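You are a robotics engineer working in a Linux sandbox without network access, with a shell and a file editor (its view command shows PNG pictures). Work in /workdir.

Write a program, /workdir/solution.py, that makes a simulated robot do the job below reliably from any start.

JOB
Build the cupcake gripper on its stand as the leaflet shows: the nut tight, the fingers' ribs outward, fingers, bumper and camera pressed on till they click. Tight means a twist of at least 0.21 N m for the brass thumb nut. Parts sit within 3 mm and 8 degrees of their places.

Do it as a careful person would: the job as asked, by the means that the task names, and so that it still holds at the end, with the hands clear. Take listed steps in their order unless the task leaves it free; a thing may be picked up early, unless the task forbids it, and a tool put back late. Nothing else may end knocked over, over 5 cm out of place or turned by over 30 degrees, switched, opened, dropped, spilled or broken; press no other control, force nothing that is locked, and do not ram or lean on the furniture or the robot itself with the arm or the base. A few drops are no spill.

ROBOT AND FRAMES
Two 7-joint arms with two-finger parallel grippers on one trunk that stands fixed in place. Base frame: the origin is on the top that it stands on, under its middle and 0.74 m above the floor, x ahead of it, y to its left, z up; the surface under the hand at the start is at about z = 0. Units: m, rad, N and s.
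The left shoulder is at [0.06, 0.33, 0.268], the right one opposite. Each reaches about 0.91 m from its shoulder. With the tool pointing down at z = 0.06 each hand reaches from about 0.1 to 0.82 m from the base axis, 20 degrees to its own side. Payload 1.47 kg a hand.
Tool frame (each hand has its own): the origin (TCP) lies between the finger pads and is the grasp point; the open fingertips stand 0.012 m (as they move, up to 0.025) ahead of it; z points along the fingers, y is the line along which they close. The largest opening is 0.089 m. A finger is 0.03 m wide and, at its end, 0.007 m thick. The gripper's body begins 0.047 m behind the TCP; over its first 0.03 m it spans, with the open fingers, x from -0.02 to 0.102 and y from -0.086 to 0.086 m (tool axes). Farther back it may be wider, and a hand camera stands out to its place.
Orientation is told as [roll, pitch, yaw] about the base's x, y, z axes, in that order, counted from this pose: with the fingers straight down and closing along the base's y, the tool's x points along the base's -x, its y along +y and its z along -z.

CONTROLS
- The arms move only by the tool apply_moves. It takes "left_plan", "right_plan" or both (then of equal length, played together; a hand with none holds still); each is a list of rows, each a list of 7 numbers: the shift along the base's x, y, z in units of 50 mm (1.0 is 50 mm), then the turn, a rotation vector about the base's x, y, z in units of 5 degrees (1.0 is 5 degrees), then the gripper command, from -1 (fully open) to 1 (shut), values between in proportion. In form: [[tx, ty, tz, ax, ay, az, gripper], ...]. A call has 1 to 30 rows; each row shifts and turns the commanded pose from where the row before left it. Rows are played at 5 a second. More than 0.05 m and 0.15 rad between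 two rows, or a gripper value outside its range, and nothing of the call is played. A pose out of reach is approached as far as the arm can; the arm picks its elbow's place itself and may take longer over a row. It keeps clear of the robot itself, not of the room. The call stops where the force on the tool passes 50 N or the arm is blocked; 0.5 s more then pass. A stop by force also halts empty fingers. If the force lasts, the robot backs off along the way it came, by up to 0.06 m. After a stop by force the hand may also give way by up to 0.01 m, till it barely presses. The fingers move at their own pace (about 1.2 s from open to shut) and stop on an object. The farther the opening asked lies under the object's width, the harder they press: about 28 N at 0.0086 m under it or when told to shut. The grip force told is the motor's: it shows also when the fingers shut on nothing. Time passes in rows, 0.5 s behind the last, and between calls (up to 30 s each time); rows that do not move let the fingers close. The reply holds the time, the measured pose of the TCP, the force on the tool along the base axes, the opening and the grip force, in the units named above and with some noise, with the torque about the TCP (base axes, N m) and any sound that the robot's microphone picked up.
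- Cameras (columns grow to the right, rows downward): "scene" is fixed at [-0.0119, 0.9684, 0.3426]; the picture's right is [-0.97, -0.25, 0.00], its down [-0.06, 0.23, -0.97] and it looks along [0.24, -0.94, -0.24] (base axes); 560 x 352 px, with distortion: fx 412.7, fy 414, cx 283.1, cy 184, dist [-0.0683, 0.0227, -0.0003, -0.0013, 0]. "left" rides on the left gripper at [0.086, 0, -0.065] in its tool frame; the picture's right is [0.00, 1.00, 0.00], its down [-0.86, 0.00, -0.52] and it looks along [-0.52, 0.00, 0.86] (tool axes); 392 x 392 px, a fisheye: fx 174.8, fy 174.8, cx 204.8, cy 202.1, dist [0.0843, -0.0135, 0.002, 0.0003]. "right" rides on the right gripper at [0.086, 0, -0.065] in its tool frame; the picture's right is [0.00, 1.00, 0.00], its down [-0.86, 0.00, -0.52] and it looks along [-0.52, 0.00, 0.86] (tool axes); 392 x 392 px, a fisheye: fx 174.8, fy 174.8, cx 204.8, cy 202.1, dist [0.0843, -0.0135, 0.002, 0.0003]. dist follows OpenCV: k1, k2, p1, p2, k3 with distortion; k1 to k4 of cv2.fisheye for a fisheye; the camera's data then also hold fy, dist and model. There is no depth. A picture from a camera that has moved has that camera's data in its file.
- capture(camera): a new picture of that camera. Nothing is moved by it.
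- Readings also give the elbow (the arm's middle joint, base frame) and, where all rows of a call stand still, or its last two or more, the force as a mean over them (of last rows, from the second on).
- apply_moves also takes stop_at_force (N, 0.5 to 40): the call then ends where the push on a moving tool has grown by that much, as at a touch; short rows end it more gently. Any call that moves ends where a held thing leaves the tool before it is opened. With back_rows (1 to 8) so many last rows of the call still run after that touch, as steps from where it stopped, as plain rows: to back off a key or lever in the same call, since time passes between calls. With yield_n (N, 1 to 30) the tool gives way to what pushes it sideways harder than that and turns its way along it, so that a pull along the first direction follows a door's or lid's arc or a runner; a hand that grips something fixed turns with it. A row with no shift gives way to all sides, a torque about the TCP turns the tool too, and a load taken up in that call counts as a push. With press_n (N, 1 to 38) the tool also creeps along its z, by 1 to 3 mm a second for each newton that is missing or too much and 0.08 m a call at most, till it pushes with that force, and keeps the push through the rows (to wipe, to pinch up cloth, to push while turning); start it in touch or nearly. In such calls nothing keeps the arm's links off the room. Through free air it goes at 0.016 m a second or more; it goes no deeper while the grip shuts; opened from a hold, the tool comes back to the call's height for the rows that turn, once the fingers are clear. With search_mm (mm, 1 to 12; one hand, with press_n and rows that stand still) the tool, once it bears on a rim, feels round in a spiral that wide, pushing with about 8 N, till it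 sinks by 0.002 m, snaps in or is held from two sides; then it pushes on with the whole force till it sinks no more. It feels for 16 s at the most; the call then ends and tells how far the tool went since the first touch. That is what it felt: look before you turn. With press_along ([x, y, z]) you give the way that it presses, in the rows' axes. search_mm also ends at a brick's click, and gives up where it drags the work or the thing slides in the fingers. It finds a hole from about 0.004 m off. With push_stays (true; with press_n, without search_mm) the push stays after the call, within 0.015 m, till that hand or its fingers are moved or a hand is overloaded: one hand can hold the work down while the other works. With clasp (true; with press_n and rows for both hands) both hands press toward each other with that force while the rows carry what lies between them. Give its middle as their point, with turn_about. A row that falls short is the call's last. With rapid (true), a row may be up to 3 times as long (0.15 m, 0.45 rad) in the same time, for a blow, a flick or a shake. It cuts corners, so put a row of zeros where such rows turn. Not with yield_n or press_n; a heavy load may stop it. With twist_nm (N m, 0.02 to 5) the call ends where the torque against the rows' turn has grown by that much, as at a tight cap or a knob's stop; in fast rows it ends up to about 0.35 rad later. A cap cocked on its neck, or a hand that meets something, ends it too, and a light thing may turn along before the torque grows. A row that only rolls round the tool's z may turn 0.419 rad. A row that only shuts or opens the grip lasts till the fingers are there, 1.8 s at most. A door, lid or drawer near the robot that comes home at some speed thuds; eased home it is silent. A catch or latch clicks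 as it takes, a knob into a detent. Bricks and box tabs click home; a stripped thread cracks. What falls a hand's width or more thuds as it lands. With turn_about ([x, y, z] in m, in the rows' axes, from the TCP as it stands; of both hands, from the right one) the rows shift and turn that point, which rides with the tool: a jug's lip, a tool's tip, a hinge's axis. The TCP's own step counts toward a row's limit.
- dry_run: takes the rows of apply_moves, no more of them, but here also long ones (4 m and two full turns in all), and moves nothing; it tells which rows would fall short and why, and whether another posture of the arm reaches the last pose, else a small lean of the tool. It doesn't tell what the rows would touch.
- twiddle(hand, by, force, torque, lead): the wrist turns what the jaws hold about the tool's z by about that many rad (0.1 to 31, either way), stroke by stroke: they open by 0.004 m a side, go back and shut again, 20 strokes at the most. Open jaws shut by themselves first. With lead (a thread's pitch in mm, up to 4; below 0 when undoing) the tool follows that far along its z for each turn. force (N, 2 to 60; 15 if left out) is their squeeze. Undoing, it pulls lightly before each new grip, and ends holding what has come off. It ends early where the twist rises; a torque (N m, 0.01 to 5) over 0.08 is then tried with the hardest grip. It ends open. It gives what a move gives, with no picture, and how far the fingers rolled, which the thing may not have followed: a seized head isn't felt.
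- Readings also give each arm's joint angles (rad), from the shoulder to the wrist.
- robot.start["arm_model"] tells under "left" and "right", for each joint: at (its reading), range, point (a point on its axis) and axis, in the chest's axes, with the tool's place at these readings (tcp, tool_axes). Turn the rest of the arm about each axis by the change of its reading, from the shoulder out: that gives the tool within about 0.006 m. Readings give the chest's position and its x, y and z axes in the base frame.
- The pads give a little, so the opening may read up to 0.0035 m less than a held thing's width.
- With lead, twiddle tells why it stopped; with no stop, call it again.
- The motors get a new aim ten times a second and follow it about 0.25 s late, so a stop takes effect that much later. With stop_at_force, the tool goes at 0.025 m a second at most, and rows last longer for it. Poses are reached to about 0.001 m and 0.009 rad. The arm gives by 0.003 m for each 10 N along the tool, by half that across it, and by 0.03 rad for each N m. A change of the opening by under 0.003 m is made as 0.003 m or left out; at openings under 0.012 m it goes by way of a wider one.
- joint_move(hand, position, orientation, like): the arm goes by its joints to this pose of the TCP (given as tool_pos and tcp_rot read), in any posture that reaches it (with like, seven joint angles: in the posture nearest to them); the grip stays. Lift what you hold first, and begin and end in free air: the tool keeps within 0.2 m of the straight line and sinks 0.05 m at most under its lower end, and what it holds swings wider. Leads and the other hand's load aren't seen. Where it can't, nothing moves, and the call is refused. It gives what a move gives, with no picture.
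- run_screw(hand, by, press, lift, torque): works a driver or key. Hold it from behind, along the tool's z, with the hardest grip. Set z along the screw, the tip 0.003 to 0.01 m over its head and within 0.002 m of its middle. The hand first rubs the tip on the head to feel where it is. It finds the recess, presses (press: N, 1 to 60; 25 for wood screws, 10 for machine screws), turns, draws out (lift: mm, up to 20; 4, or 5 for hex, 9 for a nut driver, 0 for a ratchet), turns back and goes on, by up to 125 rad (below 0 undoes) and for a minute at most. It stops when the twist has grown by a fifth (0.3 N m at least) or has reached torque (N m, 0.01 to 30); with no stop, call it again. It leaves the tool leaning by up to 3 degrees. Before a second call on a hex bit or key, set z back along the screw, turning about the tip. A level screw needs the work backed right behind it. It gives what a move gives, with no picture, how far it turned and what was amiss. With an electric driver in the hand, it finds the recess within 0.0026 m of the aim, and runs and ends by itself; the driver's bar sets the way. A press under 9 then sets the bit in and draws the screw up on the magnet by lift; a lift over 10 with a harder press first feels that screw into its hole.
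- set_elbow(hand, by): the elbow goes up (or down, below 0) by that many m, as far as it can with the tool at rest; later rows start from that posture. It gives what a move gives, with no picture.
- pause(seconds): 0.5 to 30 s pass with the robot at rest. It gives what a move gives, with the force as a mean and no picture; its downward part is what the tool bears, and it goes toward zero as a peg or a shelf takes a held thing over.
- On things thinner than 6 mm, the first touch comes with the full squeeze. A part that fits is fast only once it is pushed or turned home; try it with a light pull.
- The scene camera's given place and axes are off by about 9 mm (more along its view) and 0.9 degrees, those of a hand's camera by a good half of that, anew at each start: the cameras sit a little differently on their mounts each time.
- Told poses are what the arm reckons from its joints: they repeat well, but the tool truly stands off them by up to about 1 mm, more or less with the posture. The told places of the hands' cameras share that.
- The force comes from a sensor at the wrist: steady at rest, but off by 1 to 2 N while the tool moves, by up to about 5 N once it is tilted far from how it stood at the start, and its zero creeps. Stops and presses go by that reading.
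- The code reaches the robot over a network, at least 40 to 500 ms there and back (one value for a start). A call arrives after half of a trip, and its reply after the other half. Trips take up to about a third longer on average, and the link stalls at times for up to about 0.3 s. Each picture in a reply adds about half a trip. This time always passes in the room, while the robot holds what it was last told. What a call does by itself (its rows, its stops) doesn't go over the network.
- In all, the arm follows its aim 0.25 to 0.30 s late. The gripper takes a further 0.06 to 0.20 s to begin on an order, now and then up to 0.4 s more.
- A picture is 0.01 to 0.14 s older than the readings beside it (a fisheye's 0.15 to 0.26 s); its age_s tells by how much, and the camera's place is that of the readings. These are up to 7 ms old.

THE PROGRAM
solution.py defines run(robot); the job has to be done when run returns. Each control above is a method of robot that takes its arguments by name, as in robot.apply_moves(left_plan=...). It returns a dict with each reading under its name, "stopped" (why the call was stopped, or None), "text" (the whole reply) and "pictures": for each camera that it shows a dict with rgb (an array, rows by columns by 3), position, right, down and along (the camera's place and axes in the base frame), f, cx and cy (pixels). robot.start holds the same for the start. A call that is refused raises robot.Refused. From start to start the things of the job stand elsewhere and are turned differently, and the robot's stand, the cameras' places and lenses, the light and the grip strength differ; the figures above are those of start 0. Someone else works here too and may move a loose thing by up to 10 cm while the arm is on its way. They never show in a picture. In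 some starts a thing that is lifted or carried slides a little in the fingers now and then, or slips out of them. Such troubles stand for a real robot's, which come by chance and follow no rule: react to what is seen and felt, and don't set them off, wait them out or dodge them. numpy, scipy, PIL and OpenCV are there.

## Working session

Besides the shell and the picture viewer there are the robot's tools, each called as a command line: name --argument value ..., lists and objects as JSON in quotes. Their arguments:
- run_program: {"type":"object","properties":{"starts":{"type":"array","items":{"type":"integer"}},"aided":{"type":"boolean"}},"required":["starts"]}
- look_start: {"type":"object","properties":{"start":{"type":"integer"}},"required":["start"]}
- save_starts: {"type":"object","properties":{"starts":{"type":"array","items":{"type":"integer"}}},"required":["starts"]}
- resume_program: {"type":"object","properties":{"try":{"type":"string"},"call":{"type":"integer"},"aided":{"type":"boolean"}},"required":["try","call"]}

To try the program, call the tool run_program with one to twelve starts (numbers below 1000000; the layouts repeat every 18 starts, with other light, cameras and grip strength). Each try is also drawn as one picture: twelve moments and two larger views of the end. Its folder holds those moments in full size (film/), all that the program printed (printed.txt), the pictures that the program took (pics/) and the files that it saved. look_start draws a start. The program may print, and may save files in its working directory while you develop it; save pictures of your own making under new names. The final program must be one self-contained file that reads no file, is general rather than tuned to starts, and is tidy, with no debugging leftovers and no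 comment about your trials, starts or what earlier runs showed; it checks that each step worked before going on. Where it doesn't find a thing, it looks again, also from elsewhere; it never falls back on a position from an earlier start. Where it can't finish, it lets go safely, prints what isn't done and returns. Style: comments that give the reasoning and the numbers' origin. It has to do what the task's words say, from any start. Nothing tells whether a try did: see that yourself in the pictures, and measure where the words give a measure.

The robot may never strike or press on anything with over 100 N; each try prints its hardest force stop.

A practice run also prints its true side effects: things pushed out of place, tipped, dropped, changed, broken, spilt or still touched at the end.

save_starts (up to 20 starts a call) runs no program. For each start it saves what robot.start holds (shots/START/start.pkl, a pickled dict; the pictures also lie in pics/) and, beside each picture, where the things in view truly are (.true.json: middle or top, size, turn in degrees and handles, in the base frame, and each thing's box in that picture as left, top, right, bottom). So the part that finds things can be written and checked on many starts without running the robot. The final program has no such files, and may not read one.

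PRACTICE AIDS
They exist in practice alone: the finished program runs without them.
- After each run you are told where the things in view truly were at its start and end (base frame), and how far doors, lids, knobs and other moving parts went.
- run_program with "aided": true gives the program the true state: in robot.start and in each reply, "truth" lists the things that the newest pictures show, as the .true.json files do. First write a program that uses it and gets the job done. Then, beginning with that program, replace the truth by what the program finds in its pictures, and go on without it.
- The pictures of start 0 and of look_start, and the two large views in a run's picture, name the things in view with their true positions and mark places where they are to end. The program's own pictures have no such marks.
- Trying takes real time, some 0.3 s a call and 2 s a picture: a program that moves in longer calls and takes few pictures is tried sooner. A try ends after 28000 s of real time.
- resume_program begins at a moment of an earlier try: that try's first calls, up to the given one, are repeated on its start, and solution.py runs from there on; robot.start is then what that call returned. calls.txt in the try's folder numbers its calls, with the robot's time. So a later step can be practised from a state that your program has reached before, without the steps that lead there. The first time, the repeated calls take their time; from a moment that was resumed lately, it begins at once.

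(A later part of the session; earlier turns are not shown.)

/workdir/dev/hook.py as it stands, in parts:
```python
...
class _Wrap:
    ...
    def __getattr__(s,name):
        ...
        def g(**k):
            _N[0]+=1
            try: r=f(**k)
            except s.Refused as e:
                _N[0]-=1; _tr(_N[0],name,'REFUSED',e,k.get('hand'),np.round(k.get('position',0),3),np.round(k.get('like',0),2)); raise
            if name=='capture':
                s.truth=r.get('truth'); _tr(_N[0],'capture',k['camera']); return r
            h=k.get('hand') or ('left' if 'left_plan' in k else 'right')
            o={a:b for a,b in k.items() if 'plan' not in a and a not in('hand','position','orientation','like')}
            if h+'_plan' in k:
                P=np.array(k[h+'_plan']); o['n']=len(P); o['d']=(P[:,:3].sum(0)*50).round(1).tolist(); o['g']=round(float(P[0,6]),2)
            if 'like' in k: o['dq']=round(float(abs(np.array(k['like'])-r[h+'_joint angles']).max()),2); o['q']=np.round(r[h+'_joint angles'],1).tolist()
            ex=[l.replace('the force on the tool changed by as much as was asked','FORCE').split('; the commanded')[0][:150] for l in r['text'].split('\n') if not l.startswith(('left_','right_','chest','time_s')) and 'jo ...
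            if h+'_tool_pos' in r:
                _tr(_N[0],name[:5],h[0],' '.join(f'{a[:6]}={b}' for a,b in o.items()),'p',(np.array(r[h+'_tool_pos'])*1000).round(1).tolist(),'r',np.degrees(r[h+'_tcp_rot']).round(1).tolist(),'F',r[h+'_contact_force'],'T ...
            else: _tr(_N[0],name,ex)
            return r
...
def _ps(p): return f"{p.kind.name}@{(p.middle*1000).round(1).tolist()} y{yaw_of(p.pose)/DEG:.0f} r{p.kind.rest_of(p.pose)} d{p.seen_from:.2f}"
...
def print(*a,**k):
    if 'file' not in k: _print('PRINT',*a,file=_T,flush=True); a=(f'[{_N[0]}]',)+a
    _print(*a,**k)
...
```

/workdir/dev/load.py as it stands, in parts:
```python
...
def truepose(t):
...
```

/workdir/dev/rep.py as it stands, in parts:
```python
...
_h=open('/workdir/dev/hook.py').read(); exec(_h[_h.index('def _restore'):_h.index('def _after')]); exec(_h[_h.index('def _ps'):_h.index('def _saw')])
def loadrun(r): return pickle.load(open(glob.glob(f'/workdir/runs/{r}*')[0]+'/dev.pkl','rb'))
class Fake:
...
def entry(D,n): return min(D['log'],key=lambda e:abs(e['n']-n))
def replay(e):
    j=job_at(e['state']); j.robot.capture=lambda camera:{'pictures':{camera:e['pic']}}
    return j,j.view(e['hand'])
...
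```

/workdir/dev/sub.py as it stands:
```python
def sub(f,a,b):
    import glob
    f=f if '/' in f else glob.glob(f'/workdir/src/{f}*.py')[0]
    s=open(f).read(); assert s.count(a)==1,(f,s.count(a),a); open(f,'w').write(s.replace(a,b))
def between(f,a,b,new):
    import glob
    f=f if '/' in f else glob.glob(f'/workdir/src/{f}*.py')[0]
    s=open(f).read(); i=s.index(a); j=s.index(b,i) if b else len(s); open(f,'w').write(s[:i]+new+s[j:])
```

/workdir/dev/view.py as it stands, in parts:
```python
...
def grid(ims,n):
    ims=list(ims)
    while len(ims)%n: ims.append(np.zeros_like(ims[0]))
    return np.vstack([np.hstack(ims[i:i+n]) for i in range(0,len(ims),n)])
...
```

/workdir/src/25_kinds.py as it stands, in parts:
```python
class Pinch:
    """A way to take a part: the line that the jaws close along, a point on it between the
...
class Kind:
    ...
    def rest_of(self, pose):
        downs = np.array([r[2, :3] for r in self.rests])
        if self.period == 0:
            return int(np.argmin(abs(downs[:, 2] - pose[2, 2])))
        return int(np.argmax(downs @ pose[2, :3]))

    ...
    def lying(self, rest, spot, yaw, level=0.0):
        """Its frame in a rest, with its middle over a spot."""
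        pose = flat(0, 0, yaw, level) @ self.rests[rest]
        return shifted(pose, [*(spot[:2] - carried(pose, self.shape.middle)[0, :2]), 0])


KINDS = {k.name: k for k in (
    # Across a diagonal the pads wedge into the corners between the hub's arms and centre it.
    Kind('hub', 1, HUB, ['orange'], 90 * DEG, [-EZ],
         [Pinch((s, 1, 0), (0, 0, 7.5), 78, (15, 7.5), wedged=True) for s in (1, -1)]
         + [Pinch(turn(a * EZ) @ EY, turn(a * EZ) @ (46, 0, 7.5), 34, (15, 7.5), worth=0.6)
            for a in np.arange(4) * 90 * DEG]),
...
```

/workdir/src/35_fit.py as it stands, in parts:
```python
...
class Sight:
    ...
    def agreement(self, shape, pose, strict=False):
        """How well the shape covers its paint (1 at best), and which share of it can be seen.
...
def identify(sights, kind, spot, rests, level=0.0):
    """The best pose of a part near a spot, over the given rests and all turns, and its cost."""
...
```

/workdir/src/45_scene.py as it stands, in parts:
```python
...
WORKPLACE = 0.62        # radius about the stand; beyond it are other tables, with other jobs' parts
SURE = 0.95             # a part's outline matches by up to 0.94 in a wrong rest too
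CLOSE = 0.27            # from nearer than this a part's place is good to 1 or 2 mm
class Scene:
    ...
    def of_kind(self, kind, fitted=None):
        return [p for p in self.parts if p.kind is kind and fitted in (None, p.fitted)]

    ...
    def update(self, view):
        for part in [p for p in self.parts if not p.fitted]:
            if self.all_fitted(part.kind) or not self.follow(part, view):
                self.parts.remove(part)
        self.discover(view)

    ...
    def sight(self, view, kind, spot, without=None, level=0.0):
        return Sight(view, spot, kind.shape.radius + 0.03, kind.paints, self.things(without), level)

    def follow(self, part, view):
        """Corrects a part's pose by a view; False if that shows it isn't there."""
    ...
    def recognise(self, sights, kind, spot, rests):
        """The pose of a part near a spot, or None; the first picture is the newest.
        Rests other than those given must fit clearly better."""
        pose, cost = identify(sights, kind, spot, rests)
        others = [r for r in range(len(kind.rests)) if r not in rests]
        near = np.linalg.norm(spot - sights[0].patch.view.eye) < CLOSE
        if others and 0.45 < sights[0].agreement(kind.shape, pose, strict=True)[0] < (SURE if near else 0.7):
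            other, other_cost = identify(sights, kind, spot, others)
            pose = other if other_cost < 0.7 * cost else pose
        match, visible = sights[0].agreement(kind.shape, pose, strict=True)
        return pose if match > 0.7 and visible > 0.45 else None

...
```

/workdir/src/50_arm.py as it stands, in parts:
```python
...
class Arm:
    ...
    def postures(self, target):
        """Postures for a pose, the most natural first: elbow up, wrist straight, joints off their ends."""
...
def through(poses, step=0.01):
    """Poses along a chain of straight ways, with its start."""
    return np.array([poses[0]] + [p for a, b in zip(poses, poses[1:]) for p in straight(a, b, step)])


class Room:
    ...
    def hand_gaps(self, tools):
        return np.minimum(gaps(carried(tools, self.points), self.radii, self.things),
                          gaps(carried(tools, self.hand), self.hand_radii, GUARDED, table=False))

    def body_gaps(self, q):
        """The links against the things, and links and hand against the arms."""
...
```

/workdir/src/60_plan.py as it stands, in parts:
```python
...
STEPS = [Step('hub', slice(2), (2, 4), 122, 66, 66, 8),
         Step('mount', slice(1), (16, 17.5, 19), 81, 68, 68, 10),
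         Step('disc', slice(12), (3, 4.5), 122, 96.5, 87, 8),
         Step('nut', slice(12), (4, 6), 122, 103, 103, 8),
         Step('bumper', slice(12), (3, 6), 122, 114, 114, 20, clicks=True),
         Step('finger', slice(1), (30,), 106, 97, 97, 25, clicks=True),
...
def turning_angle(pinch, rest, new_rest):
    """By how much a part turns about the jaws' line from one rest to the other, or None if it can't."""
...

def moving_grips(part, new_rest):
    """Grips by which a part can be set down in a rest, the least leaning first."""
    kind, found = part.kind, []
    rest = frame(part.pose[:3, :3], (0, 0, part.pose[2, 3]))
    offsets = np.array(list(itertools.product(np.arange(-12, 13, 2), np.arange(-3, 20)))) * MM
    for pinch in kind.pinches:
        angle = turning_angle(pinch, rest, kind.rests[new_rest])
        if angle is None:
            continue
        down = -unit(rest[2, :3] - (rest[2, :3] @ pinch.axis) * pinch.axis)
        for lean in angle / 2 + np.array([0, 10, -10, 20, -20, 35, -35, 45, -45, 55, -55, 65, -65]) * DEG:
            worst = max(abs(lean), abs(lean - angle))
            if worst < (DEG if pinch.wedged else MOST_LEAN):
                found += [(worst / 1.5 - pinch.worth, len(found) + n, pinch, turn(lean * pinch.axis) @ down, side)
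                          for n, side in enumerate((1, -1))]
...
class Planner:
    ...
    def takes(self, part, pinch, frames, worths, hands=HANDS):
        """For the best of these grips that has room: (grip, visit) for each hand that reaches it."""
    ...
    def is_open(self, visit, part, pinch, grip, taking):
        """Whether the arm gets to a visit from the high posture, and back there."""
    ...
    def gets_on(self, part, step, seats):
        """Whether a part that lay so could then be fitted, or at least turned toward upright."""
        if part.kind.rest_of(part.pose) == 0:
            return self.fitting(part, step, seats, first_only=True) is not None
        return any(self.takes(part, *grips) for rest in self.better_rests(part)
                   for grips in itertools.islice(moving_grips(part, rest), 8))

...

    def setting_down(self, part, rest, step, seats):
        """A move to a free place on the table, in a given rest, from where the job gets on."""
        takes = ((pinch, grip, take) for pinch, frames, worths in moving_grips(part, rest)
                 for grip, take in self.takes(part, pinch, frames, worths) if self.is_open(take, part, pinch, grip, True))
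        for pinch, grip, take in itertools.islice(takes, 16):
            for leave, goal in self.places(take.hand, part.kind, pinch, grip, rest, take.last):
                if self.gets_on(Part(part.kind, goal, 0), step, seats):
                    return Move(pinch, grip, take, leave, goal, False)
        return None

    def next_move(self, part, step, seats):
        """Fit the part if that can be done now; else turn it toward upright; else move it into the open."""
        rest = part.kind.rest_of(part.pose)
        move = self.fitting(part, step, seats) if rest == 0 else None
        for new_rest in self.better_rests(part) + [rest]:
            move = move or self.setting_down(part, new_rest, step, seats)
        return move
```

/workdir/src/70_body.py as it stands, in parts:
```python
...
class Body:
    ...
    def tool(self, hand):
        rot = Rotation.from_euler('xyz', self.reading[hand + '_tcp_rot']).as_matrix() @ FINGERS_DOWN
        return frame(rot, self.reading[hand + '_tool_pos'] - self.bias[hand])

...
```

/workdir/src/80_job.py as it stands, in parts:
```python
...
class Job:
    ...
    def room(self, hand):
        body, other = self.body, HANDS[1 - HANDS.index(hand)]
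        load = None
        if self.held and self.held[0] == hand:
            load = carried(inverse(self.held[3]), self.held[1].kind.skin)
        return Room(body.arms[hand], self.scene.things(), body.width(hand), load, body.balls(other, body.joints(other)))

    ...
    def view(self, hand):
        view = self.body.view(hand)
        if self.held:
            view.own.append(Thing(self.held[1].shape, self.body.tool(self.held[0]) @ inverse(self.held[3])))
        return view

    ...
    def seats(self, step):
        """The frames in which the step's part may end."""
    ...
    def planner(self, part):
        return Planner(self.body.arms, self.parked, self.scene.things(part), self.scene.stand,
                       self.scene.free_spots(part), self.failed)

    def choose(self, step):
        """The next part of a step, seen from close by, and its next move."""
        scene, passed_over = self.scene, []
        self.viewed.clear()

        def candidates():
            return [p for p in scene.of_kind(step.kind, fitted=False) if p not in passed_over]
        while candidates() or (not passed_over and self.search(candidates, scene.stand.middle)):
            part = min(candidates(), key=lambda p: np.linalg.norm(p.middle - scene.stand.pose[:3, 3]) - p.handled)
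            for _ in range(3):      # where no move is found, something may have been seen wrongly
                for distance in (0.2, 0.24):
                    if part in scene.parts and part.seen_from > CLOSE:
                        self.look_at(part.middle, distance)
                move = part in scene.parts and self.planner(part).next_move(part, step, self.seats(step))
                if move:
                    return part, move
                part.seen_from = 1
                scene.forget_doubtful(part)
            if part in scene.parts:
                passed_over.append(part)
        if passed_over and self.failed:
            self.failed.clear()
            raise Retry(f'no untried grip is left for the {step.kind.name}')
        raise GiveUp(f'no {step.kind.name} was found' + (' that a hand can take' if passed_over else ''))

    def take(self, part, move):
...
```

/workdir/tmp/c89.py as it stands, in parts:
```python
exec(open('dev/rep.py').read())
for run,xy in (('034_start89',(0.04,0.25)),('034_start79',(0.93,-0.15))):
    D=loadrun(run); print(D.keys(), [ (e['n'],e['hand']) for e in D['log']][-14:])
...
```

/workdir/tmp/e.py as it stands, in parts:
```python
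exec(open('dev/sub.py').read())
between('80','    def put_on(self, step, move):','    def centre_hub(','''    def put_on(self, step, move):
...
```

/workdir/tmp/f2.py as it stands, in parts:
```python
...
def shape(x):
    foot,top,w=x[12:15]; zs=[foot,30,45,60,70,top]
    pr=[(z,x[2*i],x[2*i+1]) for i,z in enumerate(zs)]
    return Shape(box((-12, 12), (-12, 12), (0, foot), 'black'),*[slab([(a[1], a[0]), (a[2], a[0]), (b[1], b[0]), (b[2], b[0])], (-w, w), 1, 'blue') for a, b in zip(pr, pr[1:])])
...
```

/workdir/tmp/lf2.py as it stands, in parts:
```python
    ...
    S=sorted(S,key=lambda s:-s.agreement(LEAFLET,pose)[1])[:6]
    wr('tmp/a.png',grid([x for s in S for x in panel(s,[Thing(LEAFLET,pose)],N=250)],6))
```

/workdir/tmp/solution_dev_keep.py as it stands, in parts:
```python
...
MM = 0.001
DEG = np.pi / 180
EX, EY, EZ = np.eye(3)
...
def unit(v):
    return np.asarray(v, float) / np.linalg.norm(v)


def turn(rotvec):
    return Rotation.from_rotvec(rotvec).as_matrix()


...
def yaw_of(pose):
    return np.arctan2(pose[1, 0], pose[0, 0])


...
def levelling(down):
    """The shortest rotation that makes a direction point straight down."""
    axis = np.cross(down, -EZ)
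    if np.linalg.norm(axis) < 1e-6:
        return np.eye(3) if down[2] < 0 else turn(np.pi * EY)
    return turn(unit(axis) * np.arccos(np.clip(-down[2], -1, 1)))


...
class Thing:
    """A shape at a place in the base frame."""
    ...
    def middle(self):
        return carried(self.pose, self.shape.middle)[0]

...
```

```bash
cd /workdir && export OMP_NUM_THREADS=1 && cat > tmp/rests.py <<'E'
exec(open('dev/rep.py').read())
for k in KINDS.values():
    if k.period==0: print(k.name,[np.round(-r[2,:3],2) for r in k.rests]); continue
    arms=k.shape.corners-k.mass_centre; seen=[]
    print(k.name,'com',(k.mass_centre/MM).round(1),len(k.rests))
    for down in ConvexHull(arms).equations[:,:3]:
        if any(down@d>0.9999 for d in seen): continue
        seen.append(down); m=0
        for by in np.arange(0.5,45,0.5):
            t=np.array([turn(by*DEG*turn(a*EZ)@EX)@-EZ for a in np.arange(0,360,5)*DEG])
            if (arms@(t@levelling(down)).T).max(0).min()>(arms@down).max(): m=by
            else: break
        if m: print('   down',down.round(2),'tilt %.0f'%np.degrees(np.arccos(-down[2])),'margin',m,'h %.1f'%((arms@down).max()/MM),'IN' if any(-r[2,:3]@down>0.999 for r in k.rests) else '')
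E
python3 tmp/rests.py; cat src/35_fit.py; grep -ho "tilt[0-9]*$" runs/0[123]*/trace.txt | sort | uniq -c | sort -rn | head -20
```

```text
hub com [-0.   0.   7.5] 1
   down [-1.  0.  0.] tilt 90 margin 13.5 h 62.5 
   down [ 1. -0. -0.] tilt 90 margin 13.5 h 62.5 
   down [ 0.71 -0.71  0.  ] tilt 90 margin 15.0 h 56.2 
   down [-0.71 -0.71 -0.  ] tilt 90 margin 15.0 h 56.2 
   down [-0. -1.  0.] tilt 90 margin 13.5 h 62.5 
   down [-0.  0.  1.] tilt 180 margin 44.5 h 7.5 
   down [-0.71  0.71  0.  ] tilt 90 margin 15.0 h 56.2 
   down [-0. -0. -1.] tilt 0 margin 44.5 h 7.5 IN
   down [-0.  1. -0.] tilt 90 margin 13.5 h 62.5 
   down [0.71 0.71 0.  ] tilt 90 margin 15.0 h 56.2 
mount com [-1.1  0.  18.6] 8
   down [ 0.72 -0.52 -0.45] tilt 63 margin 4.0 h 18.9 
   down [0.63 0.27 0.73] tilt 137 margin 11.0 h 19.6 
   down [-0.61 -0.3   0.73] tilt 137 margin 8.5 h 18.4 
   down [ 0.63 -0.27  0.73] tilt 137 margin 11.0 h 19.6 
   down [-0.61  0.3   0.73] tilt 137 margin 8.5 h 18.4 
   down [ 0.72  0.52 -0.45] tilt 63 margin 4.0 h 18.9 
   down [-0.  1. -0.] tilt 90 margin 44.5 h 11.8 IN
   down [-1.  0.  0.] tilt 90 margin 1.5 h 26.9 
   down [1. 0. 0.] tilt 90 margin 3.0 h 23.6 
   down [0.65 0.   0.76] tilt 140 margin 37.5 h 19.4 IN
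   down [ 0. -1.  0.] tilt 90 margin 44.5 h 11.8 IN
   down [-0.65  0.    0.76] tilt 139 margin 44.5 h 17.9 IN
   down [-0. -0.  1.] tilt 180 margin 23.0 h 19.4 IN
   down [-0.56 -0.   -0.83] tilt 34 margin 22.5 h 19.8 IN
   down [ 0.  0. -1.] tilt 0 margin 35.5 h 18.6 IN
   down [ 0.8  0.  -0.6] tilt 53 margin 30.0 h 19.2 IN
disc [array([-0., -0., -1.])]
nut [array([-0., -0., -1.]), array([ 1., -0., -0.])]
bumper [array([-0., -0., -1.]), array([ 1., -0., -0.]), array([ 0., -0.,  1.])]
finger com [-3.4  0.  32.8] 5
   down [-1.    0.   -0.07] tilt 86 margin 44.5 h 10.8 IN
   down [-0. -0. -1.] tilt 0 margin 29.0 h 32.8 IN
   down [ 0.   -1.    0.03] tilt 92 margin 44.5 h 11.3 IN
   down [-0.    1.    0.03] tilt 92 margin 44.5 h 11.3 IN
   down [0.97 0.   0.24] tilt 104 margin 44.5 h 9.8 IN
camera [array([-0., -0., -1.]), array([ 1., -0., -0.]), array([ 0., -0.,  1.])]


# --------------------------------------------------------------------------
# Finding a shape's pose: draw it, and move it till it covers its paint in the pictures
# --------------------------------------------------------------------------

class Sight:
    """One picture's evidence for some paints around a place. Pixels don't count where another
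    thing could hide the shape (it reaches above `level`) or be taken for it."""

    def __init__(self, view, centre, half, paints, others, level=0.0, size=None):
        pixel = np.linalg.norm(centre - view.eye) / view.data['f']
        self.patch = Patch(view, centre, half, size or int(np.clip(2.4 * half / pixel, 48, 128)))
        self.paints, self.softness = paints, 0.9 * pixel / self.patch.step
        self.evidence = np.dstack([self.patch.evidence(p) for p in paints])
        free = self.patch.shown & ~self.patch.cover(view.own, 2 * MM + 2 * pixel)

        def disturbs(paint):
            alike = 'grey' if paint in GREYS else paint
            return lambda piece, top: top > level + 3 * MM or shows_as(piece.paint, alike)
        self.free = np.dstack([free & ~self.patch.cover(others, 0.5 * MM + 1.5 * pixel, disturbs(p))
                               for p in paints]).astype(np.float32)
        self.weight = self.free
        if 'white' in paints and level == 0:
            # A white face in shade looks just like a shadow on the table, so dark pixels hardly count.
            light = self.patch.rgb.mean(-1, keepdims=True)
            self.weight = self.free * (1 - 0.85 * ramp(light / (np.median(light) + 1e-3), 0.9, 0.7) * (1 - self.evidence))

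    def drawn(self, shape, pose):
        return blurred(self.patch.draw(shape, pose, self.paints), self.softness)

    def misfit(self, shape, pose):
        return self.weight * (self.drawn(shape, pose) - self.evidence)

    def agreement(self, shape, pose, strict=False):
        """How well the shape covers its paint (1 at best), and which share of it can be seen.
        If strict, dark pixels don't get the benefit of the doubt."""
        drawn, weight = self.drawn(shape, pose), self.free if strict else self.weight
        near = weight * (blurred(drawn.max(-1), 3 * MM / self.patch.step) > 0.05)[..., None]
        both = (near * drawn * self.evidence).sum()
        return (2 * both / ((near * (drawn ** 2 + self.evidence ** 2)).sum() + 1e-6),
                (weight * drawn).sum() / (drawn.sum() + 1e-6))

    def best_shift(self, shape, pose):
        """The pose moved over the table to where it covers most paint, and what it gains."""
        reach = self.patch.size // 4
        gain = np.pad(self.weight * (2 * self.evidence - 1), ((reach, reach), (reach, reach), (0, 0)))
        scores = cv2.matchTemplate(gain, self.patch.draw(shape, pose, self.paints), cv2.TM_CCORR)
        row, col = np.unravel_index(scores.argmax(), scores.shape)
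        middle, eye = carried(pose, shape.middle), self.patch.view.eye
        ray = self.patch.points(*(self.patch.spots(middle)[0] + (col - reach, row - reach))) - eye
        return shifted(pose, eye + ray * (middle[0, 2] - eye[2]) / ray[2] - middle[0]), scores.max()


ON_TABLE = np.eye(6)[[0, 1, 5]]     # freedoms as (shift, turn): along x and y, about z


def refine(sights, shape, pose, freedoms=ON_TABLE):
    """Gauss-Newton steps on the misfit, first widely blurred. Gives the pose and its cost."""
    step = 0.7 * max(s.patch.step for s in sights)
    scaled = freedoms * step * np.repeat([1, 1.5 / shape.radius], 3)

    def moved(start, amounts):
        twist, middle = amounts @ scaled, carried(start, shape.middle)[0]
        return frame(turn(twist[3:]), middle + twist[:3]) @ shifted(start, -middle)

    def misfit(at, blur):
        return np.concatenate([blurred(s.misfit(shape, at), blur).ravel() for s in sights])

    for blur in (2.5, 0.7):
        error = misfit(pose, blur)
        for _ in range(8):
            slopes = np.array([misfit(moved(pose, a), blur) - misfit(moved(pose, -a), blur)
                               for a in np.eye(len(scaled))]) / 2
            normal = slopes @ slopes.T
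            amounts = -np.linalg.solve(normal + (0.003 * normal.max() + 1e-6) * np.eye(len(scaled)), slopes @ error)
            trial = moved(pose, amounts.clip(-5, 5))
            trial_error = misfit(trial, blur)
            if trial_error @ trial_error >= error @ error:
                break
            pose, error = trial, trial_error
            if abs(amounts).max() < 0.08:
                break
    return pose, float(error @ error)


def freedoms_of(kind, pose):
    return ON_TABLE[:2] if kind.period == 0 and abs(pose[2, 2]) > 0.9 else ON_TABLE


def identify(sights, kind, spot, rests, level=0.0):
    """The best pose of a part near a spot, over the given rests and all turns, and its cost."""
    trials = []
    for rest in rests:
        on_end = abs(kind.rests[rest][2, 2]) > 0.9
        period = kind.period if on_end and kind.period < 6 else 360 * DEG
        for yaw in np.arange(0, max(period, 0.01), 15 * DEG):
            pose, gain = sights[0].best_shift(kind.shape, kind.lying(rest, spot, yaw, level))
            trials.append((-gain, rest, yaw, pose))
    chosen = []
    for _, rest, yaw, pose in sorted(trials, key=lambda t: t[0]):
        rivals = [y for r, y, _ in chosen if r == rest]
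        if len(rivals) < (3 if len(rests) < 3 else 2) and all(abs(wrap(yaw - y)) > 50 * DEG for y in rivals):
            chosen.append((rest, yaw, pose))
    return min((refine(sights, kind.shape, pose, freedoms_of(kind, pose)) for _, _, pose in chosen),
               key=lambda result: result[1])
   7416 tilt0
   1687 tilt92
    768 tilt90
    531 tilt1
     51 tilt2
     34 tilt3
     31 tilt104
     29 tilt6
     17 tilt4
     15 tilt88
     14 tilt91
      6 tilt62
      5 tilt33
      4 tilt96
      4 tilt93
      4 tilt180
      3 tilt94
      2 tilt97
      2 tilt95
      2 tilt81
```

```bash
cd /workdir && export OMP_NUM_THREADS=1 && cat > tmp/c89b.py <<'E'
exec(open('dev/rep.py').read())
D=loadrun('034_start89'); k=KINDS['mount']
print([round(np.degrees(np.arccos(r[2,2]))) for r in k.rests])
for n in (73,77,180,184):
    e=entry(D,n); j,v=replay(e)
    spot=np.array([37,247,19])*MM
    near=[q for q in j.scene.parts if np.linalg.norm(q.middle[:2]-spot[:2])<0.03][:1]
    s=j.scene.sight(v,k,spot,*near)
    for r in range(len(k.rests)):
        pose,c=identify([s],k,spot,[r]); print(n,r,round(c,1),np.round(s.agreement(k.shape,pose,True),2),(Thing(k.shape,pose).middle/MM).round(),round(yaw_of(pose)/DEG))
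D=loadrun('034_start79'); ims=[]
for n in (187,193):
    e=entry(D,n); ims.append(cv2.resize(e['pic']['rgb'],None,fx=1.5,fy=1.5))
wr('tmp/a.png',grid(ims,2))
E
python3 tmp/c89b.py; grep -n "new mount@\[[78]" runs/034_start79/trace.txt | cut -c1-150
```

```text
[0, 90, 140, 90, 139, 180, 34, 53]
73 0 5.9 [0.93 0.96] [ 43. 250.  19.] -159
73 1 10.6 [0.93 0.92] [ 38. 252.  12.] -82
73 2 12.6 [0.93 0.91] [ 44. 252.  20.] -135
73 3 7.9 [0.94 0.9 ] [ 36. 252.  12.] -76
73 4 13.9 [0.92 0.98] [ 39. 251.  17.] -152
73 5 11.1 [0.93 0.93] [ 42. 251.  19.] -160
73 6 12.1 [0.93 0.99] [ 40. 249.  19.] -157
73 7 15.2 [0.91 0.92] [ 43. 250.  21.] -131
77 0 28.0 [0.96 0.84] [ 37. 246.  19.] 23
77 1 51.0 [0.89 0.91] [ 36. 247.  12.] -72
77 2 45.6 [0.87 0.98] [ 31. 242.  20.] 3
77 3 35.3 [0.94 0.87] [ 35. 248.  12.] -72
77 4 28.0 [0.98 0.85] [ 37. 248.  17.] 15
77 5 34.4 [0.96 0.84] [ 37. 246.  19.] 27
77 6 17.0 [0.99 0.83] [ 36. 247.  19.] 13
77 7 37.3 [0.89 0.96] [ 34. 242.  21.] 3
180 0 1.7 [0.93 0.35] [ 40. 251.  19.] 170
180 1 2.0 [0.93 0.34] [ 36. 254.  12.] 162
180 2 1.7 [0.96 0.29] [ 43. 253.  20.] 38
180 3 2.5 [0.91 0.35] [ 35. 253.  12.] -93
180 4 1.4 [0.95 0.36] [ 32. 249.  17.] -171
180 5 1.5 [0.92 0.34] [ 44. 252.  19.] 30
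180 6 0.7 [0.98 0.43] [ 41. 249.  19.] 9
180 7 0.7 [0.98 0.37] [ 40. 250.  21.] -171
184 0 13.1 [0.9 1. ] [ 45. 250.  19.] -171
184 1 33.8 [0.85 0.89] [ 36. 252.  12.] -99
184 2 19.9 [0.92 1.  ] [ 42. 250.  20.] -163
184 3 29.1 [0.86 0.88] [ 35. 252.  12.] -104
184 4 20.5 [0.93 1.  ] [ 37. 249.  17.] 14
184 5 8.8 [0.92 1.  ] [ 45. 250.  19.] -172
184 6 7.9 [0.96 1.  ] [ 41. 249.  19.] 11
184 7 6.5 [0.96 1.  ] [ 43. 250.  21.] -170
60:    + new mount@[870.9, -59.0, 19.0] y145 r0 d0.42  truth[3.1, 2.0, 0.0] yaw133.0 tilt0
76:    + new mount@[756.1, 467.7, 19.0] y3 r0 d0.38  truth[-168.1, -309.7, -0.0] yaw-153.0 tilt0
243:    + new mount@[834.6, 483.5, 19.0] y30 r0 d0.21  truth[-264.6, -482.5, 68.0] yaw91.0 tilt0
```

View /workdir/tmp/a.png

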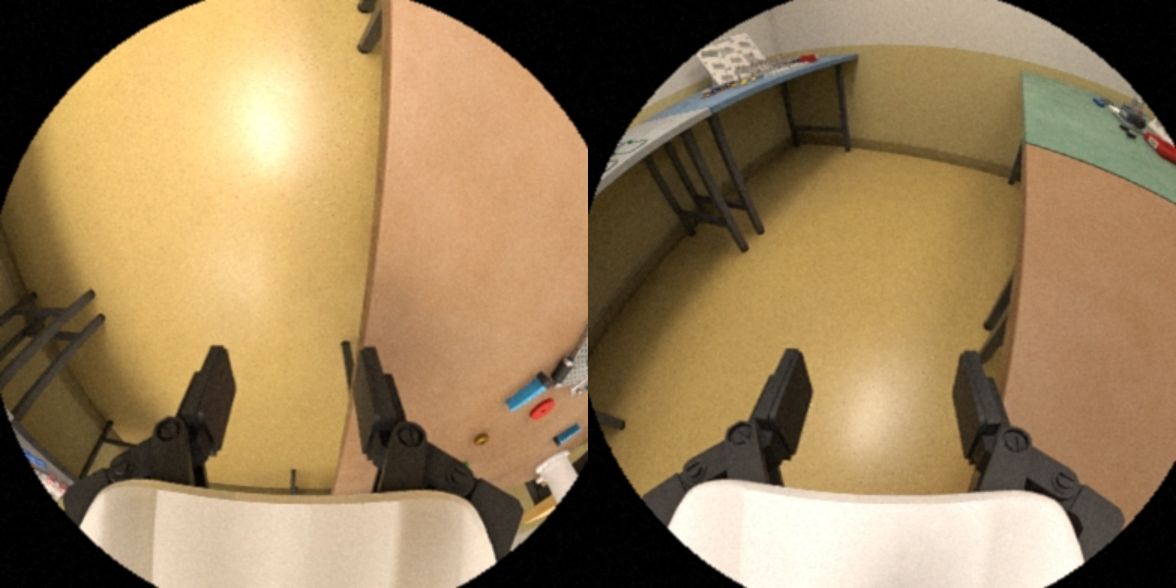

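```bash
cd /workdir && export OMP_NUM_THREADS=1 && cat > tmp/flip.py <<'E'
exec(open('dev/rep.py').read())
import os,random
random.seed(1); half=int(sys.argv[1]); t0=time.time(); rows=[]
runs=sorted(glob.glob('runs/03[2-4]_*')+glob.glob('runs/026_*'))[half::2]
for d in runs:
    D=pickle.load(open(d+'/dev.pkl','rb')); cand=[]
    for e in D['log']:
        if not e['truth'] or e['state']['stand'] is None or e['state']['held']: continue
        eye=np.array(e['pic']['position'])
        for t in e['truth']:
            if not any(t['name'].endswith(n) for n in('mount','finger','camera','nut','bumper')): continue
            k,P=truepose(t)
            if t['centre'][2]>0.045 or np.linalg.norm(eye-t['centre'])>0.25: continue
            if not(t['tilt']<2 or (k.name=='finger' and t['tilt']==92) or (k.name=='camera' and t['tilt']==90)): continue
            cand.append((e,k,P,t))
    random.shuffle(cand); cand.sort(key=lambda c:c[1].name!='mount'); cand=cand[:10]+random.sample(cand[10:],min(8,len(cand[10:])))
    for e,k,P,t in cand:
        j,v=replay(e); mid=Thing(k.shape,P).middle
        if (mid-v.eye)@v.pose[:3,2]<0.3*np.linalg.norm(mid-v.eye): continue
        near=[q for q in j.scene.of_kind(k) if np.linalg.norm(q.middle-mid)<0.02][:1]
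        if not near: continue
        s=j.scene.sight(v,k,mid,*near)
        rests=sorted({k.rest_of(near[0].pose),*k.usual}) if t['tilt']>2 or k.name not in('finger','camera') else [0]
        pose,c=identify([s],k,mid,rests); a,vis=s.agreement(k.shape,pose,True)
        if a<0.95 or vis<0.45: continue
        o,oc=identify([s],k,mid,[r for r in range(len(k.rests)) if r not in rests])
        rows.append((k.name,a,oc/c))
        if oc/c<0.8: print(d,e['n'],k.name,'a %.2f vis %.2f ratio %.2f'%(a,vis,oc/c),'rest',k.rest_of(o),t['tilt'],flush=True)
    if time.time()-t0>500: break
for n in KINDS:
    r=np.array([x[2] for x in rows if x[0]==n])
    if len(r): print(n,len(r),np.percentile(r,[0,2,10,50]).round(2))
E
python3 tmp/flip.py 0 > tmp/f0.txt 2>&1 & python3 tmp/flip.py 1 > tmp/f1.txt 2>&1; wait; cat tmp/f0.txt tmp/f1.txt
```

```text
runs/032_start69 101 nut a 0.97 vis 0.56 ratio 0.72 rest 1 0
mount 143 [0.82 0.95 1.12 1.65]
nut 7 [0.72 0.74 0.78 0.97]
bumper 3 [1. 1. 1. 1.]
finger 80 [0.82 0.93 1.1  2.2 ]
camera 15 [1.45 1.83 3.21 7.85]
runs/026_start49 277 finger a 0.96 vis 0.91 ratio 0.77 rest 1 92
runs/034_start94 74 mount a 0.97 vis 1.00 ratio 0.78 rest 7 0
mount 139 [0.78 0.89 1.12 1.63]
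nut 4 [0.86 0.88 0.94 2.86]
bumper 15 [1. 1. 1. 1.]
finger 74 [0.77 1.   1.17 3.6 ]
camera 19 [1.62 1.86 2.42 6.09]
```

```bash
cd /workdir && export OMP_NUM_THREADS=1 && cat > tmp/e1.py <<'E'
exec(open('dev/sub.py').read())
sub('45',"""        near = np.linalg.norm(spot - sights[0].patch.view.eye) < CLOSE
        if others and 0.45 < sights[0].agreement(kind.shape, pose, strict=True)[0] < (SURE if near else 0.7):
""","""        near = np.linalg.norm(spot - sights[0].patch.view.eye) < CLOSE
        match = sights[0].agreement(kind.shape, pose, strict=True)[0]
        if others and match > 0.45 and (near or match < 0.7):
""")
sub('45',"SURE = 0.95             # a part's outline matches by up to 0.94 in a wrong rest too","SURE = 0.95             # an outline that matches less well may be the wrong way round")
sub('60','''def moving_grips(part, new_rest):
    """Grips by which a part can be set down in a rest, the least leaning first."""''','''def rough_pinches(part):
    """Level pinches round the whole of a part, the narrow ways preferred. It may turn as the jaws
    shut, down to its thinnest 10 mm, so these only serve to fetch it out of a bad spot."""
    pinches, centre = [], part.kind.mass_centre
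    for angle in np.arange(0, 180, 15) * DEG:
        axis = part.pose[:3, :3].T @ turn(angle * EZ) @ EX
        span = (part.shape.corners - centre) @ axis / MM
        if np.ptp(span) < 60:       # not a finger lengthwise: it would bend
            pinches.append(Pinch(axis, centre / MM + (span.min() + span.max()) / 2 * axis, np.ptp(span), (5, 5),
                                 reads=10, worth=1 - np.ptp(span) / 100))
    return pinches


def moving_grips(part, pinches, new_rest):
    """Grips by which a part can be set down in a rest, the least leaning first."""''')
sub('60',"""    for pinch in kind.pinches:
        angle = turning_angle(pinch, rest, kind.rests[new_rest])""","""    for pinch in pinches:
        angle = turning_angle(pinch, rest, kind.rests[new_rest])""")
sub('60',"itertools.islice(moving_grips(part, rest), 8))","itertools.islice(moving_grips(part, part.kind.pinches, rest), 8))")
sub('60',"    def setting_down(self, part, rest, step, seats):","    def setting_down(self, part, pinches, rest, step, seats):")
sub('60',"for pinch, frames, worths in moving_grips(part, rest)\n","for pinch, frames, worths in moving_grips(part, pinches, rest)\n")
sub('60',"""            move = move or self.setting_down(part, new_rest, step, seats)
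        return move
""",'''            move = move or self.setting_down(part, part.kind.pinches, new_rest, step, seats)
        return move

    def rough_move(self, part, step, seats):
        return self.setting_down(part, rough_pinches(part), part.kind.rest_of(part.pose), step, seats)
''')
sub('80',"""        if passed_over and self.failed:
""","""        for part in passed_over:        # such as one that has bounced to the end of the arms' reach
            move = part in scene.parts and self.planner(part).rough_move(part, step, self.seats(step))
            if move:
                return part, move
        if passed_over and self.failed:
""")
E
python3 tmp/e1.py && cat > tmp/c89c.py <<'E'
exec(open('dev/rep.py').read())
for run,n,xy in (('034_start89',184,(0.04,0.25)),('034_start79',176,(0.93,-0.15))):
    D=loadrun(run); e=entry(D,n); j,v=replay(e); j.scene.update(v); j.failed.clear()
    p=[q for q in j.scene.parts if np.linalg.norm(q.middle[:2]-xy)<0.03][0]; st=STEPS[1]
    print(run,_ps(p))
    t=time.time(); m=j.planner(p).next_move(p,st,j.seats(st)); print(' next',m,time.time()-t)
    t=time.time(); m=j.planner(p).rough_move(p,st,j.seats(st)); print(' rough',m,time.time()-t)
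    if m: print(m.take.hand,m.pinch.width,m.take.opening,m.take.tool.round(3),m.take.cost,m.goal[:3,3])
E
python3 tmp/c89c.py; grep -n "moving_grips\|setting_down" dev/*.py
```

```text
034_start89 mount@[44.6, 249.6, 19.0] y-171 r0 d0.34
 next None 1.6084747314453125
 rough None 6.937851190567017
034_start79 mount@[922.3, -156.7, 19.0] y36 r0 d0.20
 next None 4.327014684677124
 rough None 17.24084496498108
```

```bash
cd /workdir && export OMP_NUM_THREADS=1 && cat > tmp/c89d.py <<'E'
exec(open('dev/rep.py').read())
import collections
for run,n,xy in (('034_start89',184,(0.04,0.25)),('034_start79',176,(0.93,-0.15))):
    D=loadrun(run); e=entry(D,n); j,v=replay(e); j.scene.update(v); j.failed.clear()
    p=[q for q in j.scene.parts if np.linalg.norm(q.middle[:2]-xy)<0.03][0]; st=STEPS[1]
    pl=j.planner(p); C=collections.Counter(); ov=pl.visit
    def visit(hand,way_in,way_out,opening,gap):
        arm=pl.arms[hand]; tool=way_in[-1]; q=arm.postures(tool)
        if not len(q): C[hand,'noposture']+=1; return None
        inward,gi=arm.follow(q,through(way_in[::-1],0.015)); outward,go=arm.follow(q,through(way_out,0.015))
        r=ov(hand,way_in,way_out,opening,gap)
        why='ok' if r else 'in' if not gi.any() else 'out' if not (gi&go).any() else 'body'
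        if why=='body': why+=' %d'%(max(pl.room(hand,opening).body_gaps(np.vstack([inward[:,i],outward[:,i]])).min() for i in np.nonzero(gi&go)[0])*1000//5*5)
        C[hand,why]+=1; return r
    pl.visit=visit
    for pinch,frames,worths in moving_grips(p,rough_pinches(p),0):
        C['grips']+=1
        for g,t in pl.takes(p,pinch,frames,worths):
            C['open',pl.is_open(t,p,pinch,g,True)]+=1
    print(run,dict(C),len(pl.spots),[ (type(t).__name__,(t.middle/MM).round()) for t in pl.things if np.linalg.norm(t.middle-p.middle)<0.3])
    a=j.body.arms['right']; print(a.low.round(2),a.high.round(2),a.shoulder)
E
python3 tmp/c89d.py
```

```text
034_start89 {'grips': 264} 6 [('Thing', array([ 44., 330., 165.])), ('Thing', array([290., 120.,  61.])), ('Thing', array([201., 354.,   8.])), ('Part', array([290., 120.,  74.])), ('Part', array([290., 162.,  87.]))]
[-2.9  -1.87 -2.9   0.55 -2.9   0.2  -2.9 ] [2.9  1.91 2.9  3.01 2.9  2.96 2.9 ] [ 0.060132 -0.329776  0.268   ]
034_start79 {'grips': 264, ('left', 'noposture'): 248, ('right', 'noposture'): 244, ('right', 'body -25'): 1, ('right', 'body -95'): 1, ('right', 'body -75'): 1, ('right', 'body -100'): 1} 6 [('Thing', array([812.,  52.,   8.]))]
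[-2.9  -1.87 -2.9   0.55 -2.9   0.2  -2.9 ] [2.9  1.91 2.9  3.01 2.9  2.96 2.9 ] [ 0.06   -0.33    0.2678]
```

```bash
cd /workdir && export OMP_NUM_THREADS=1 && cat > tmp/c89e.py <<'E'
exec(open('dev/rep.py').read())
import collections
D=loadrun('034_start89'); e=entry(D,184); j,v=replay(e); j.scene.update(v); j.failed.clear()
p=[q for q in j.scene.parts if np.linalg.norm(q.middle[:2]-(0.04,0.25))<0.03][0]; st=STEPS[1]
for pose in (p.pose,KINDS['mount'].lying(6,np.array([37,247,0])*MM,12*DEG),KINDS['mount'].lying(6,np.array([37,243,0])*MM,12*DEG)):
    p.pose=pose; pl=j.planner(p); out=[]
    for pinch,frames,worths in moving_grips(p,rough_pinches(p),p.kind.rest_of(pose)):
        g=pl.room('left',pinch.reads).hand_gaps(p.pose@frames); T=(p.pose@frames)[g.argmax()]
        out.append((round(g.max()/MM,1),T[:3,2].round(2).tolist()))
    print(sorted(out)[-5:])
    t=time.time(); m=pl.next_move(p,st,j.seats(st)); print(m, time.time()-t)
    t=time.time(); m=pl.rough_move(p,st,j.seats(st)); print(m, time.time()-t)
    if m: print(m.take.hand,m.pinch.width,m.take.opening,m.take.tool.round(3),m.take.cost,m.goal[:3,3])
E
python3 tmp/c89e.py; grep -h -B3 "fell short" runs/03[2-4]*/trace.txt runs/02[3-6]*/trace.txt | grep -v "^    \|STATE\|CHOSE" | cut -c1-260 | head -70
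```

```text
[(np.float64(0.1), [0.0, 0.57, -0.82]), (np.float64(0.5), [-0.0, 0.71, -0.71]), (np.float64(0.6), [-0.18, 0.68, -0.71]), (np.float64(0.7), [0.0, 0.91, -0.42]), (np.float64(1.0), [-0.15, 0.55, -0.82])]
None 1.7258305549621582
None 7.012481451034546
[(np.float64(2.7), [-0.23, 0.88, -0.42]), (np.float64(2.9), [-0.29, 0.5, -0.82]), (np.float64(2.9), [-0.18, 0.68, -0.71]), (np.float64(3.2), [-0.15, 0.55, -0.82]), (np.float64(3.2), [0.0, 0.91, -0.42])]
None 0.9753150939941406
None 7.585313558578491
[(np.float64(5.3), [0.0, 0.82, -0.57]), (np.float64(5.4), [-0.29, 0.5, -0.82]), (np.float64(5.4), [-0.18, 0.68, -0.71]), (np.float64(5.4), [0.0, 0.91, -0.42]), (np.float64(6.2), [-0.15, 0.55, -0.82])]
None 1.0267550945281982
None 26.47666025161743
67 joint l dq=0.04 q=[1.5, -0.1, 0.0, 2.0, 0.0, 1.3, 1.6] p [95.2, -111.6, 284.6] r [-0.1, 0.2, -172.0] F [-0.2, 0.0, 0.2] Tz -0.01 w 88.8 0.1
67 joint_move REFUSED it found no way there; nothing moved left [ 0.101 -0.2    0.097] [1.49 0.36 0.   1.97 0.   0.81 1.64]
68 apply l stop_a=15 n=17 d=[6.3, -88.0, -187.7] g=-1.0 p [100.7, -193.2, 126.8] r [0.0, -0.3, -172.0] F [-0.1, 0.0, 0.2] Tz 0.01 w 88.8 0.2 left hand out of reach, approached as far as the arm can: row 14 (row 14: the arm would meet the other arm; short by 0.
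PRINT Trying again: the left arm stopped on its way: it fell short.
--
70 joint l dq=0.05 q=[1.5, -0.1, -0.0, 2.0, -0.0, 1.3, -1.5] p [94.7, -112.6, 284.9] r [0.0, 0.0, 8.1] F [-0.3, 0.0, 0.2] Tz 0.0 w 88.8 0.1
70 joint_move REFUSED it found no way there; nothing moved left [ 0.101 -0.2    0.097] [ 1.49  0.36  0.    1.97  0.    0.81 -1.51]
71 apply l stop_a=15 n=17 d=[6.8, -87.0, -188.0] g=-1.0 p [101.3, -192.4, 124.6] r [0.0, 0.0, 8.1] F [-0.2, 0.0, 0.3] Tz 0.01 w 88.8 0.0 left hand out of reach, approached as far as the arm can: row 15 (row 15: the arm would meet the other arm; short by 0.013 
PRINT Trying again: the left arm stopped on its way: it fell short.
--
301 capture left
PRINT Trying again: the arm fell short.
--
311 apply l n=3 d=[5.9, 3.3, 18.4] g=-0.17 p [182.3, -330.2, 86.8] r [0.3, -19.8, -150.0] F [-0.1, -0.2, -0.3] Tz 0.01 w 51.7 0.0
312 capture left
PRINT Trying again: the arm fell short.
--
PRINT Trying again: the arm fell short.
--
PRINT Trying again: the arm fell short.
--
147 capture left
PRINT Trying again: the arm fell short.
--
69 joint l dq=0.04 q=[1.5, -0.1, 0.0, 2.0, 0.0, 1.3, 1.6] p [91.2, -110.2, 286.0] r [-0.1, 0.2, -171.9] F [-0.8, 0.8, 0.1] Tz 0.0 w 88.8 0.1
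69 joint_move REFUSED it found no way there; nothing moved left [ 0.097 -0.198  0.101] [ 1.5   0.35 -0.    1.97  0.    0.82  1.64]
70 apply l stop_a=15 n=17 d=[6.0, -87.4, -185.1] g=-1.0 p [96.2, -189.1, 135.1] r [0.3, -0.3, -171.9] F [-0.7, 0.6, 0.6] Tz 0.01 w 88.8 0.0 left hand out of reach, approached as far as the arm can: row 14 (row 14: the arm would meet the other arm; short by 0.0
PRINT Trying again: the left arm stopped on its way: it fell short.
--
73 joint l dq=0.07 q=[1.6, -0.1, -0.1, 2.0, -0.0, 1.3, -1.5] p [90.3, -110.1, 286.2] r [-0.1, 0.1, 8.2] F [-0.5, 0.4, 0.1] Tz 0.0 w 88.8 0.1
73 joint_move REFUSED it found no way there; nothing moved left [ 0.097 -0.198  0.101] [ 1.5   0.35 -0.    1.97  0.    0.82 -1.5 ]
74 apply l stop_a=15 n=17 d=[6.9, -87.5, -185.3] g=-1.0 p [96.6, -188.6, 136.2] r [0.0, -0.2, 8.1] F [-0.9, 0.6, 0.2] Tz 0.01 w 88.8 0.1 left hand out of reach, approached as far as the arm can: row 14 (row 14: the arm would meet the other arm; short by 0.011 
PRINT Trying again: the left arm stopped on its way: it fell short.
--
273 capture left
PRINT Trying again: the arm fell short.
--
95 joint l dq=0.03 q=[1.5, -0.1, 0.0, 2.0, 0.0, 1.3, 1.6] p [91.8, -110.0, 286.0] r [0.0, 0.0, -172.0] F [-0.3, -0.3, 0.3] Tz 0.0 w 88.9 0.2
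95 joint_move REFUSED it found no way there; nothing moved left [ 0.098 -0.198  0.101] [ 1.5   0.35 -0.    1.97  0.    0.82  1.64]
96 apply l stop_a=15 n=17 d=[6.3, -88.4, -185.1] g=-1.0 p [97.2, -189.4, 135.1] r [0.0, 0.0, -172.0] F [-0.1, -0.5, 0.1] Tz 0.01 w 88.9 0.0 left hand out of reach, approached as far as the arm can: row 14 (row 14: the arm would meet the other arm; short by 0.0
PRINT Trying again: the left arm stopped on its way: it fell short.
--
98 joint l dq=0.07 q=[1.6, -0.1, -0.1, 2.0, -0.0, 1.3, -1.5] p [92.0, -110.3, 286.1] r [0.1, 0.0, 8.0] F [-0.1, -0.3, 0.0] Tz 0.0 w 88.9 0.1
98 joint_move REFUSED it found no way there; nothing moved left [ 0.098 -0.198  0.101] [ 1.5   0.36 -0.    1.97  0.    0.82 -1.5 ]
99 apply l stop_a=15 n=17 d=[6.1, -88.1, -185.2] g=-1.0 p [97.0, -189.6, 135.4] r [-0.2, -0.1, 7.6] F [0.1, -0.7, 0.2] Tz 0.0 w 88.9 0.0 left hand out of reach, approached as far as the arm can: row 14 (row 14: the arm would meet the other arm; short by 0.01 m
PRINT Trying again: the left arm stopped on its way: it fell short.
--
270 capture left
PRINT Trying again: the arm fell short.
--
PRINT Trying again: the arm fell short.
--
PRINT Trying again: the arm fell short.
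--
141 capture left
PRINT Trying again: the arm fell short.
--
292 capture left
PRINT Trying again: the arm fell short.
--
64 joint l dq=0.04 q=[1.5, -0.1, 0.0, 2.0, 0.0, 1.3, 1.6] p [90.3, -111.0, 286.0] r [0.1, 0.0, -172.2] F [0.0, -0.3, 0.2] Tz 0.0 w 88.8 0.1
64 joint_move REFUSED it found no way there; nothing moved left [ 0.096 -0.199  0.101] [ 1.5   0.35  0.    1.97 -0.    0.82  1.64]
65 apply l stop_a=15 n=17 d=[6.0, -87.6, -185.1] g=-1.0 p [95.0, -189.1, 136.4] r [0.0, 0.0, -172.3] F [-0.1, -0.6, 0.2] Tz 0.0 w 88.8 0.0 left hand out of reach, approached as far as the arm can: row 14 (row 14: the arm would meet the other arm; short by 0.01
PRINT Trying again: the left arm stopped on its way: it fell short.
--
67 joint l dq=0.07 q=[1.6, -0.1, -0.1, 2.0, -0.0, 1.3, -1.5] p [90.3, -111.6, 285.5] r [0.0, 0.1, 7.9] F [-0.2, -0.3, 0.0] Tz 0.0 w 88.8 0.0
67 joint_move REFUSED it found no way there; nothing moved left [ 0.096 -0.199  0.101] [ 1.5   0.35  0.    1.97 -0.    0.82 -1.5 ]
68 apply l stop_a=15 n=17 d=[6.0, -87.0, -184.6] g=-1.0 p [96.1, -188.9, 136.9] r [0.2, -0.4, 8.0] F [-0.2, -0.3, 0.0] Tz 0.0 w 88.8 0.0 left hand out of reach, approached as far as the arm can: row 14 (row 14: the arm would meet the other arm; short by 0.011 
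PRINT Trying again: the left arm stopped on its way: it fell short.
--
```

```bash
cd /workdir && export OMP_NUM_THREADS=1 && cat > tmp/c89f.py <<'E'
exec(open('dev/rep.py').read())
import collections
D=loadrun('034_start89'); e=entry(D,184); j,v=replay(e); j.scene.update(v); j.failed.clear()
p=[q for q in j.scene.parts if np.linalg.norm(q.middle[:2]-(0.04,0.25))<0.03][0]; st=STEPS[1]
for r in (86,95,110):
    p.pose=KINDS['mount'].lying(6,np.array([60,330,0])*MM+r*MM*unit((-23,-83,0)),12*DEG)
    pl=j.planner(p); C=collections.Counter(); ov=pl.visit
    def visit(hand,way_in,way_out,opening,gap):
        arm=pl.arms[hand]; tool=way_in[-1]; q=arm.postures(tool)
        if not len(q): C[hand,'noposture']+=1; return None
        inward,gi=arm.follow(q,through(way_in[::-1],0.015)); outward,go=arm.follow(q,through(way_out,0.015))
        r=ov(hand,way_in,way_out,opening,gap)
        why='ok' if r else 'in' if not gi.any() else 'out' if not (gi&go).any() else 'body'
        if why=='body': why+=' %d'%(max(pl.room(hand,opening).body_gaps(np.vstack([inward[:,i],outward[:,i]])).min() for i in np.nonzero(gi&go)[0])*1000//5*5)
        C[hand,why]+=1; return r
    pl.visit=visit
    for pinch,frames,worths in moving_grips(p,rough_pinches(p),6):
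        C['grips']+=1
        for g,t in pl.takes(p,pinch,frames,worths):
            C['open',pl.is_open(t,p,pinch,g,True)]+=1
    print(r,dict(C))
    pl=j.planner(p); t=time.time(); m=pl.next_move(p,st,j.seats(st)); print(m, time.time()-t)
    t=time.time(); m=pl.rough_move(p,st,j.seats(st)); print(m, time.time()-t)
E
python3 tmp/c89f.py
```

```text
86 {'grips': 264, ('left', 'body -20'): 1, ('right', 'body -20'): 1, ('left', 'body -15'): 1, ('right', 'body -15'): 1, ('left', 'noposture'): 1, ('right', 'body -30'): 2, ('left', 'body -30'): 1, ('left', 'body -45'): 1, ('right', 'body -45'): 1, ('left', 'body -65'): 1, ('right', 'body -65'): 1, ('left', 'body -50'): 1, ('right', 'noposture'): 1}
None 1.0069057941436768
None 7.708207607269287
95 {'grips': 264, ('left', 'noposture'): 7, ('right', 'ok'): 5, ('open', False): 9, ('left', 'ok'): 4, ('right', 'body -5'): 1, ('left', 'body -5'): 1, ('right', 'body -20'): 4, ('left', 'body -20'): 5, ('left', 'body -30'): 1, ('right', 'body -35'): 3, ('right', 'body -40'): 2, ('right', 'body -60'): 1, ('right', 'body -70'): 3, ('left', 'body -35'): 1, ('left', 'body -65'): 2, ('right', 'body -65'): 2, ('left', 'body -50'): 1, ('right', 'body -50'): 1, ('left', 'body -45'): 1, ('right', 'body -45'): 1, ('left', 'body -70'): 1, ('right', 'body -55'): 1, ('left', 'body -40'): 1, ('right', 'body -75'): 1, ('left', 'body -55'): 1, ('right', 'noposture'): 1}
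None 0.7794437408447266
None 33.866051197052
110 {'grips': 264, ('left', 'noposture'): 18, ('right', 'ok'): 28, ('open', True): 38, ('open', False): 16, ('left', 'out'): 2, ('left', 'ok'): 26, ('right', 'body -10'): 2, ('right', 'body -5'): 5, ('left', 'body -25'): 5, ('left', 'body -15'): 3, ('right', 'body -35'): 8, ('left', 'body -20'): 1, ('left', 'body -35'): 3, ('left', 'body -40'): 2, ('right', 'body -40'): 6, ('right', 'body -75'): 5, ('right', 'body -25'): 4, ('right', 'body -15'): 3, ('left', 'body -30'): 2, ('right', 'body -50'): 3, ('left', 'body -5'): 2, ('right', 'body -80'): 1, ('right', 'body -30'): 2, ('left', 'body -10'): 2, ('right', 'body -45'): 1, ('left', 'body -60'): 2, ('left', 'body -65'): 2, ('right', 'body -65'): 2, ('left', 'body -50'): 1, ('right', 'body -60'): 1, ('left', 'body -75'): 1, ('right', 'body -70'): 1, ('left', 'body -45'): 1, ('right', 'noposture'): 1}
<__main__.Move object at 0x7f54b1f19950> 2.5777385234832764
<__main__.Move object at 0x7f54b231f950> 3.4551119804382324
```

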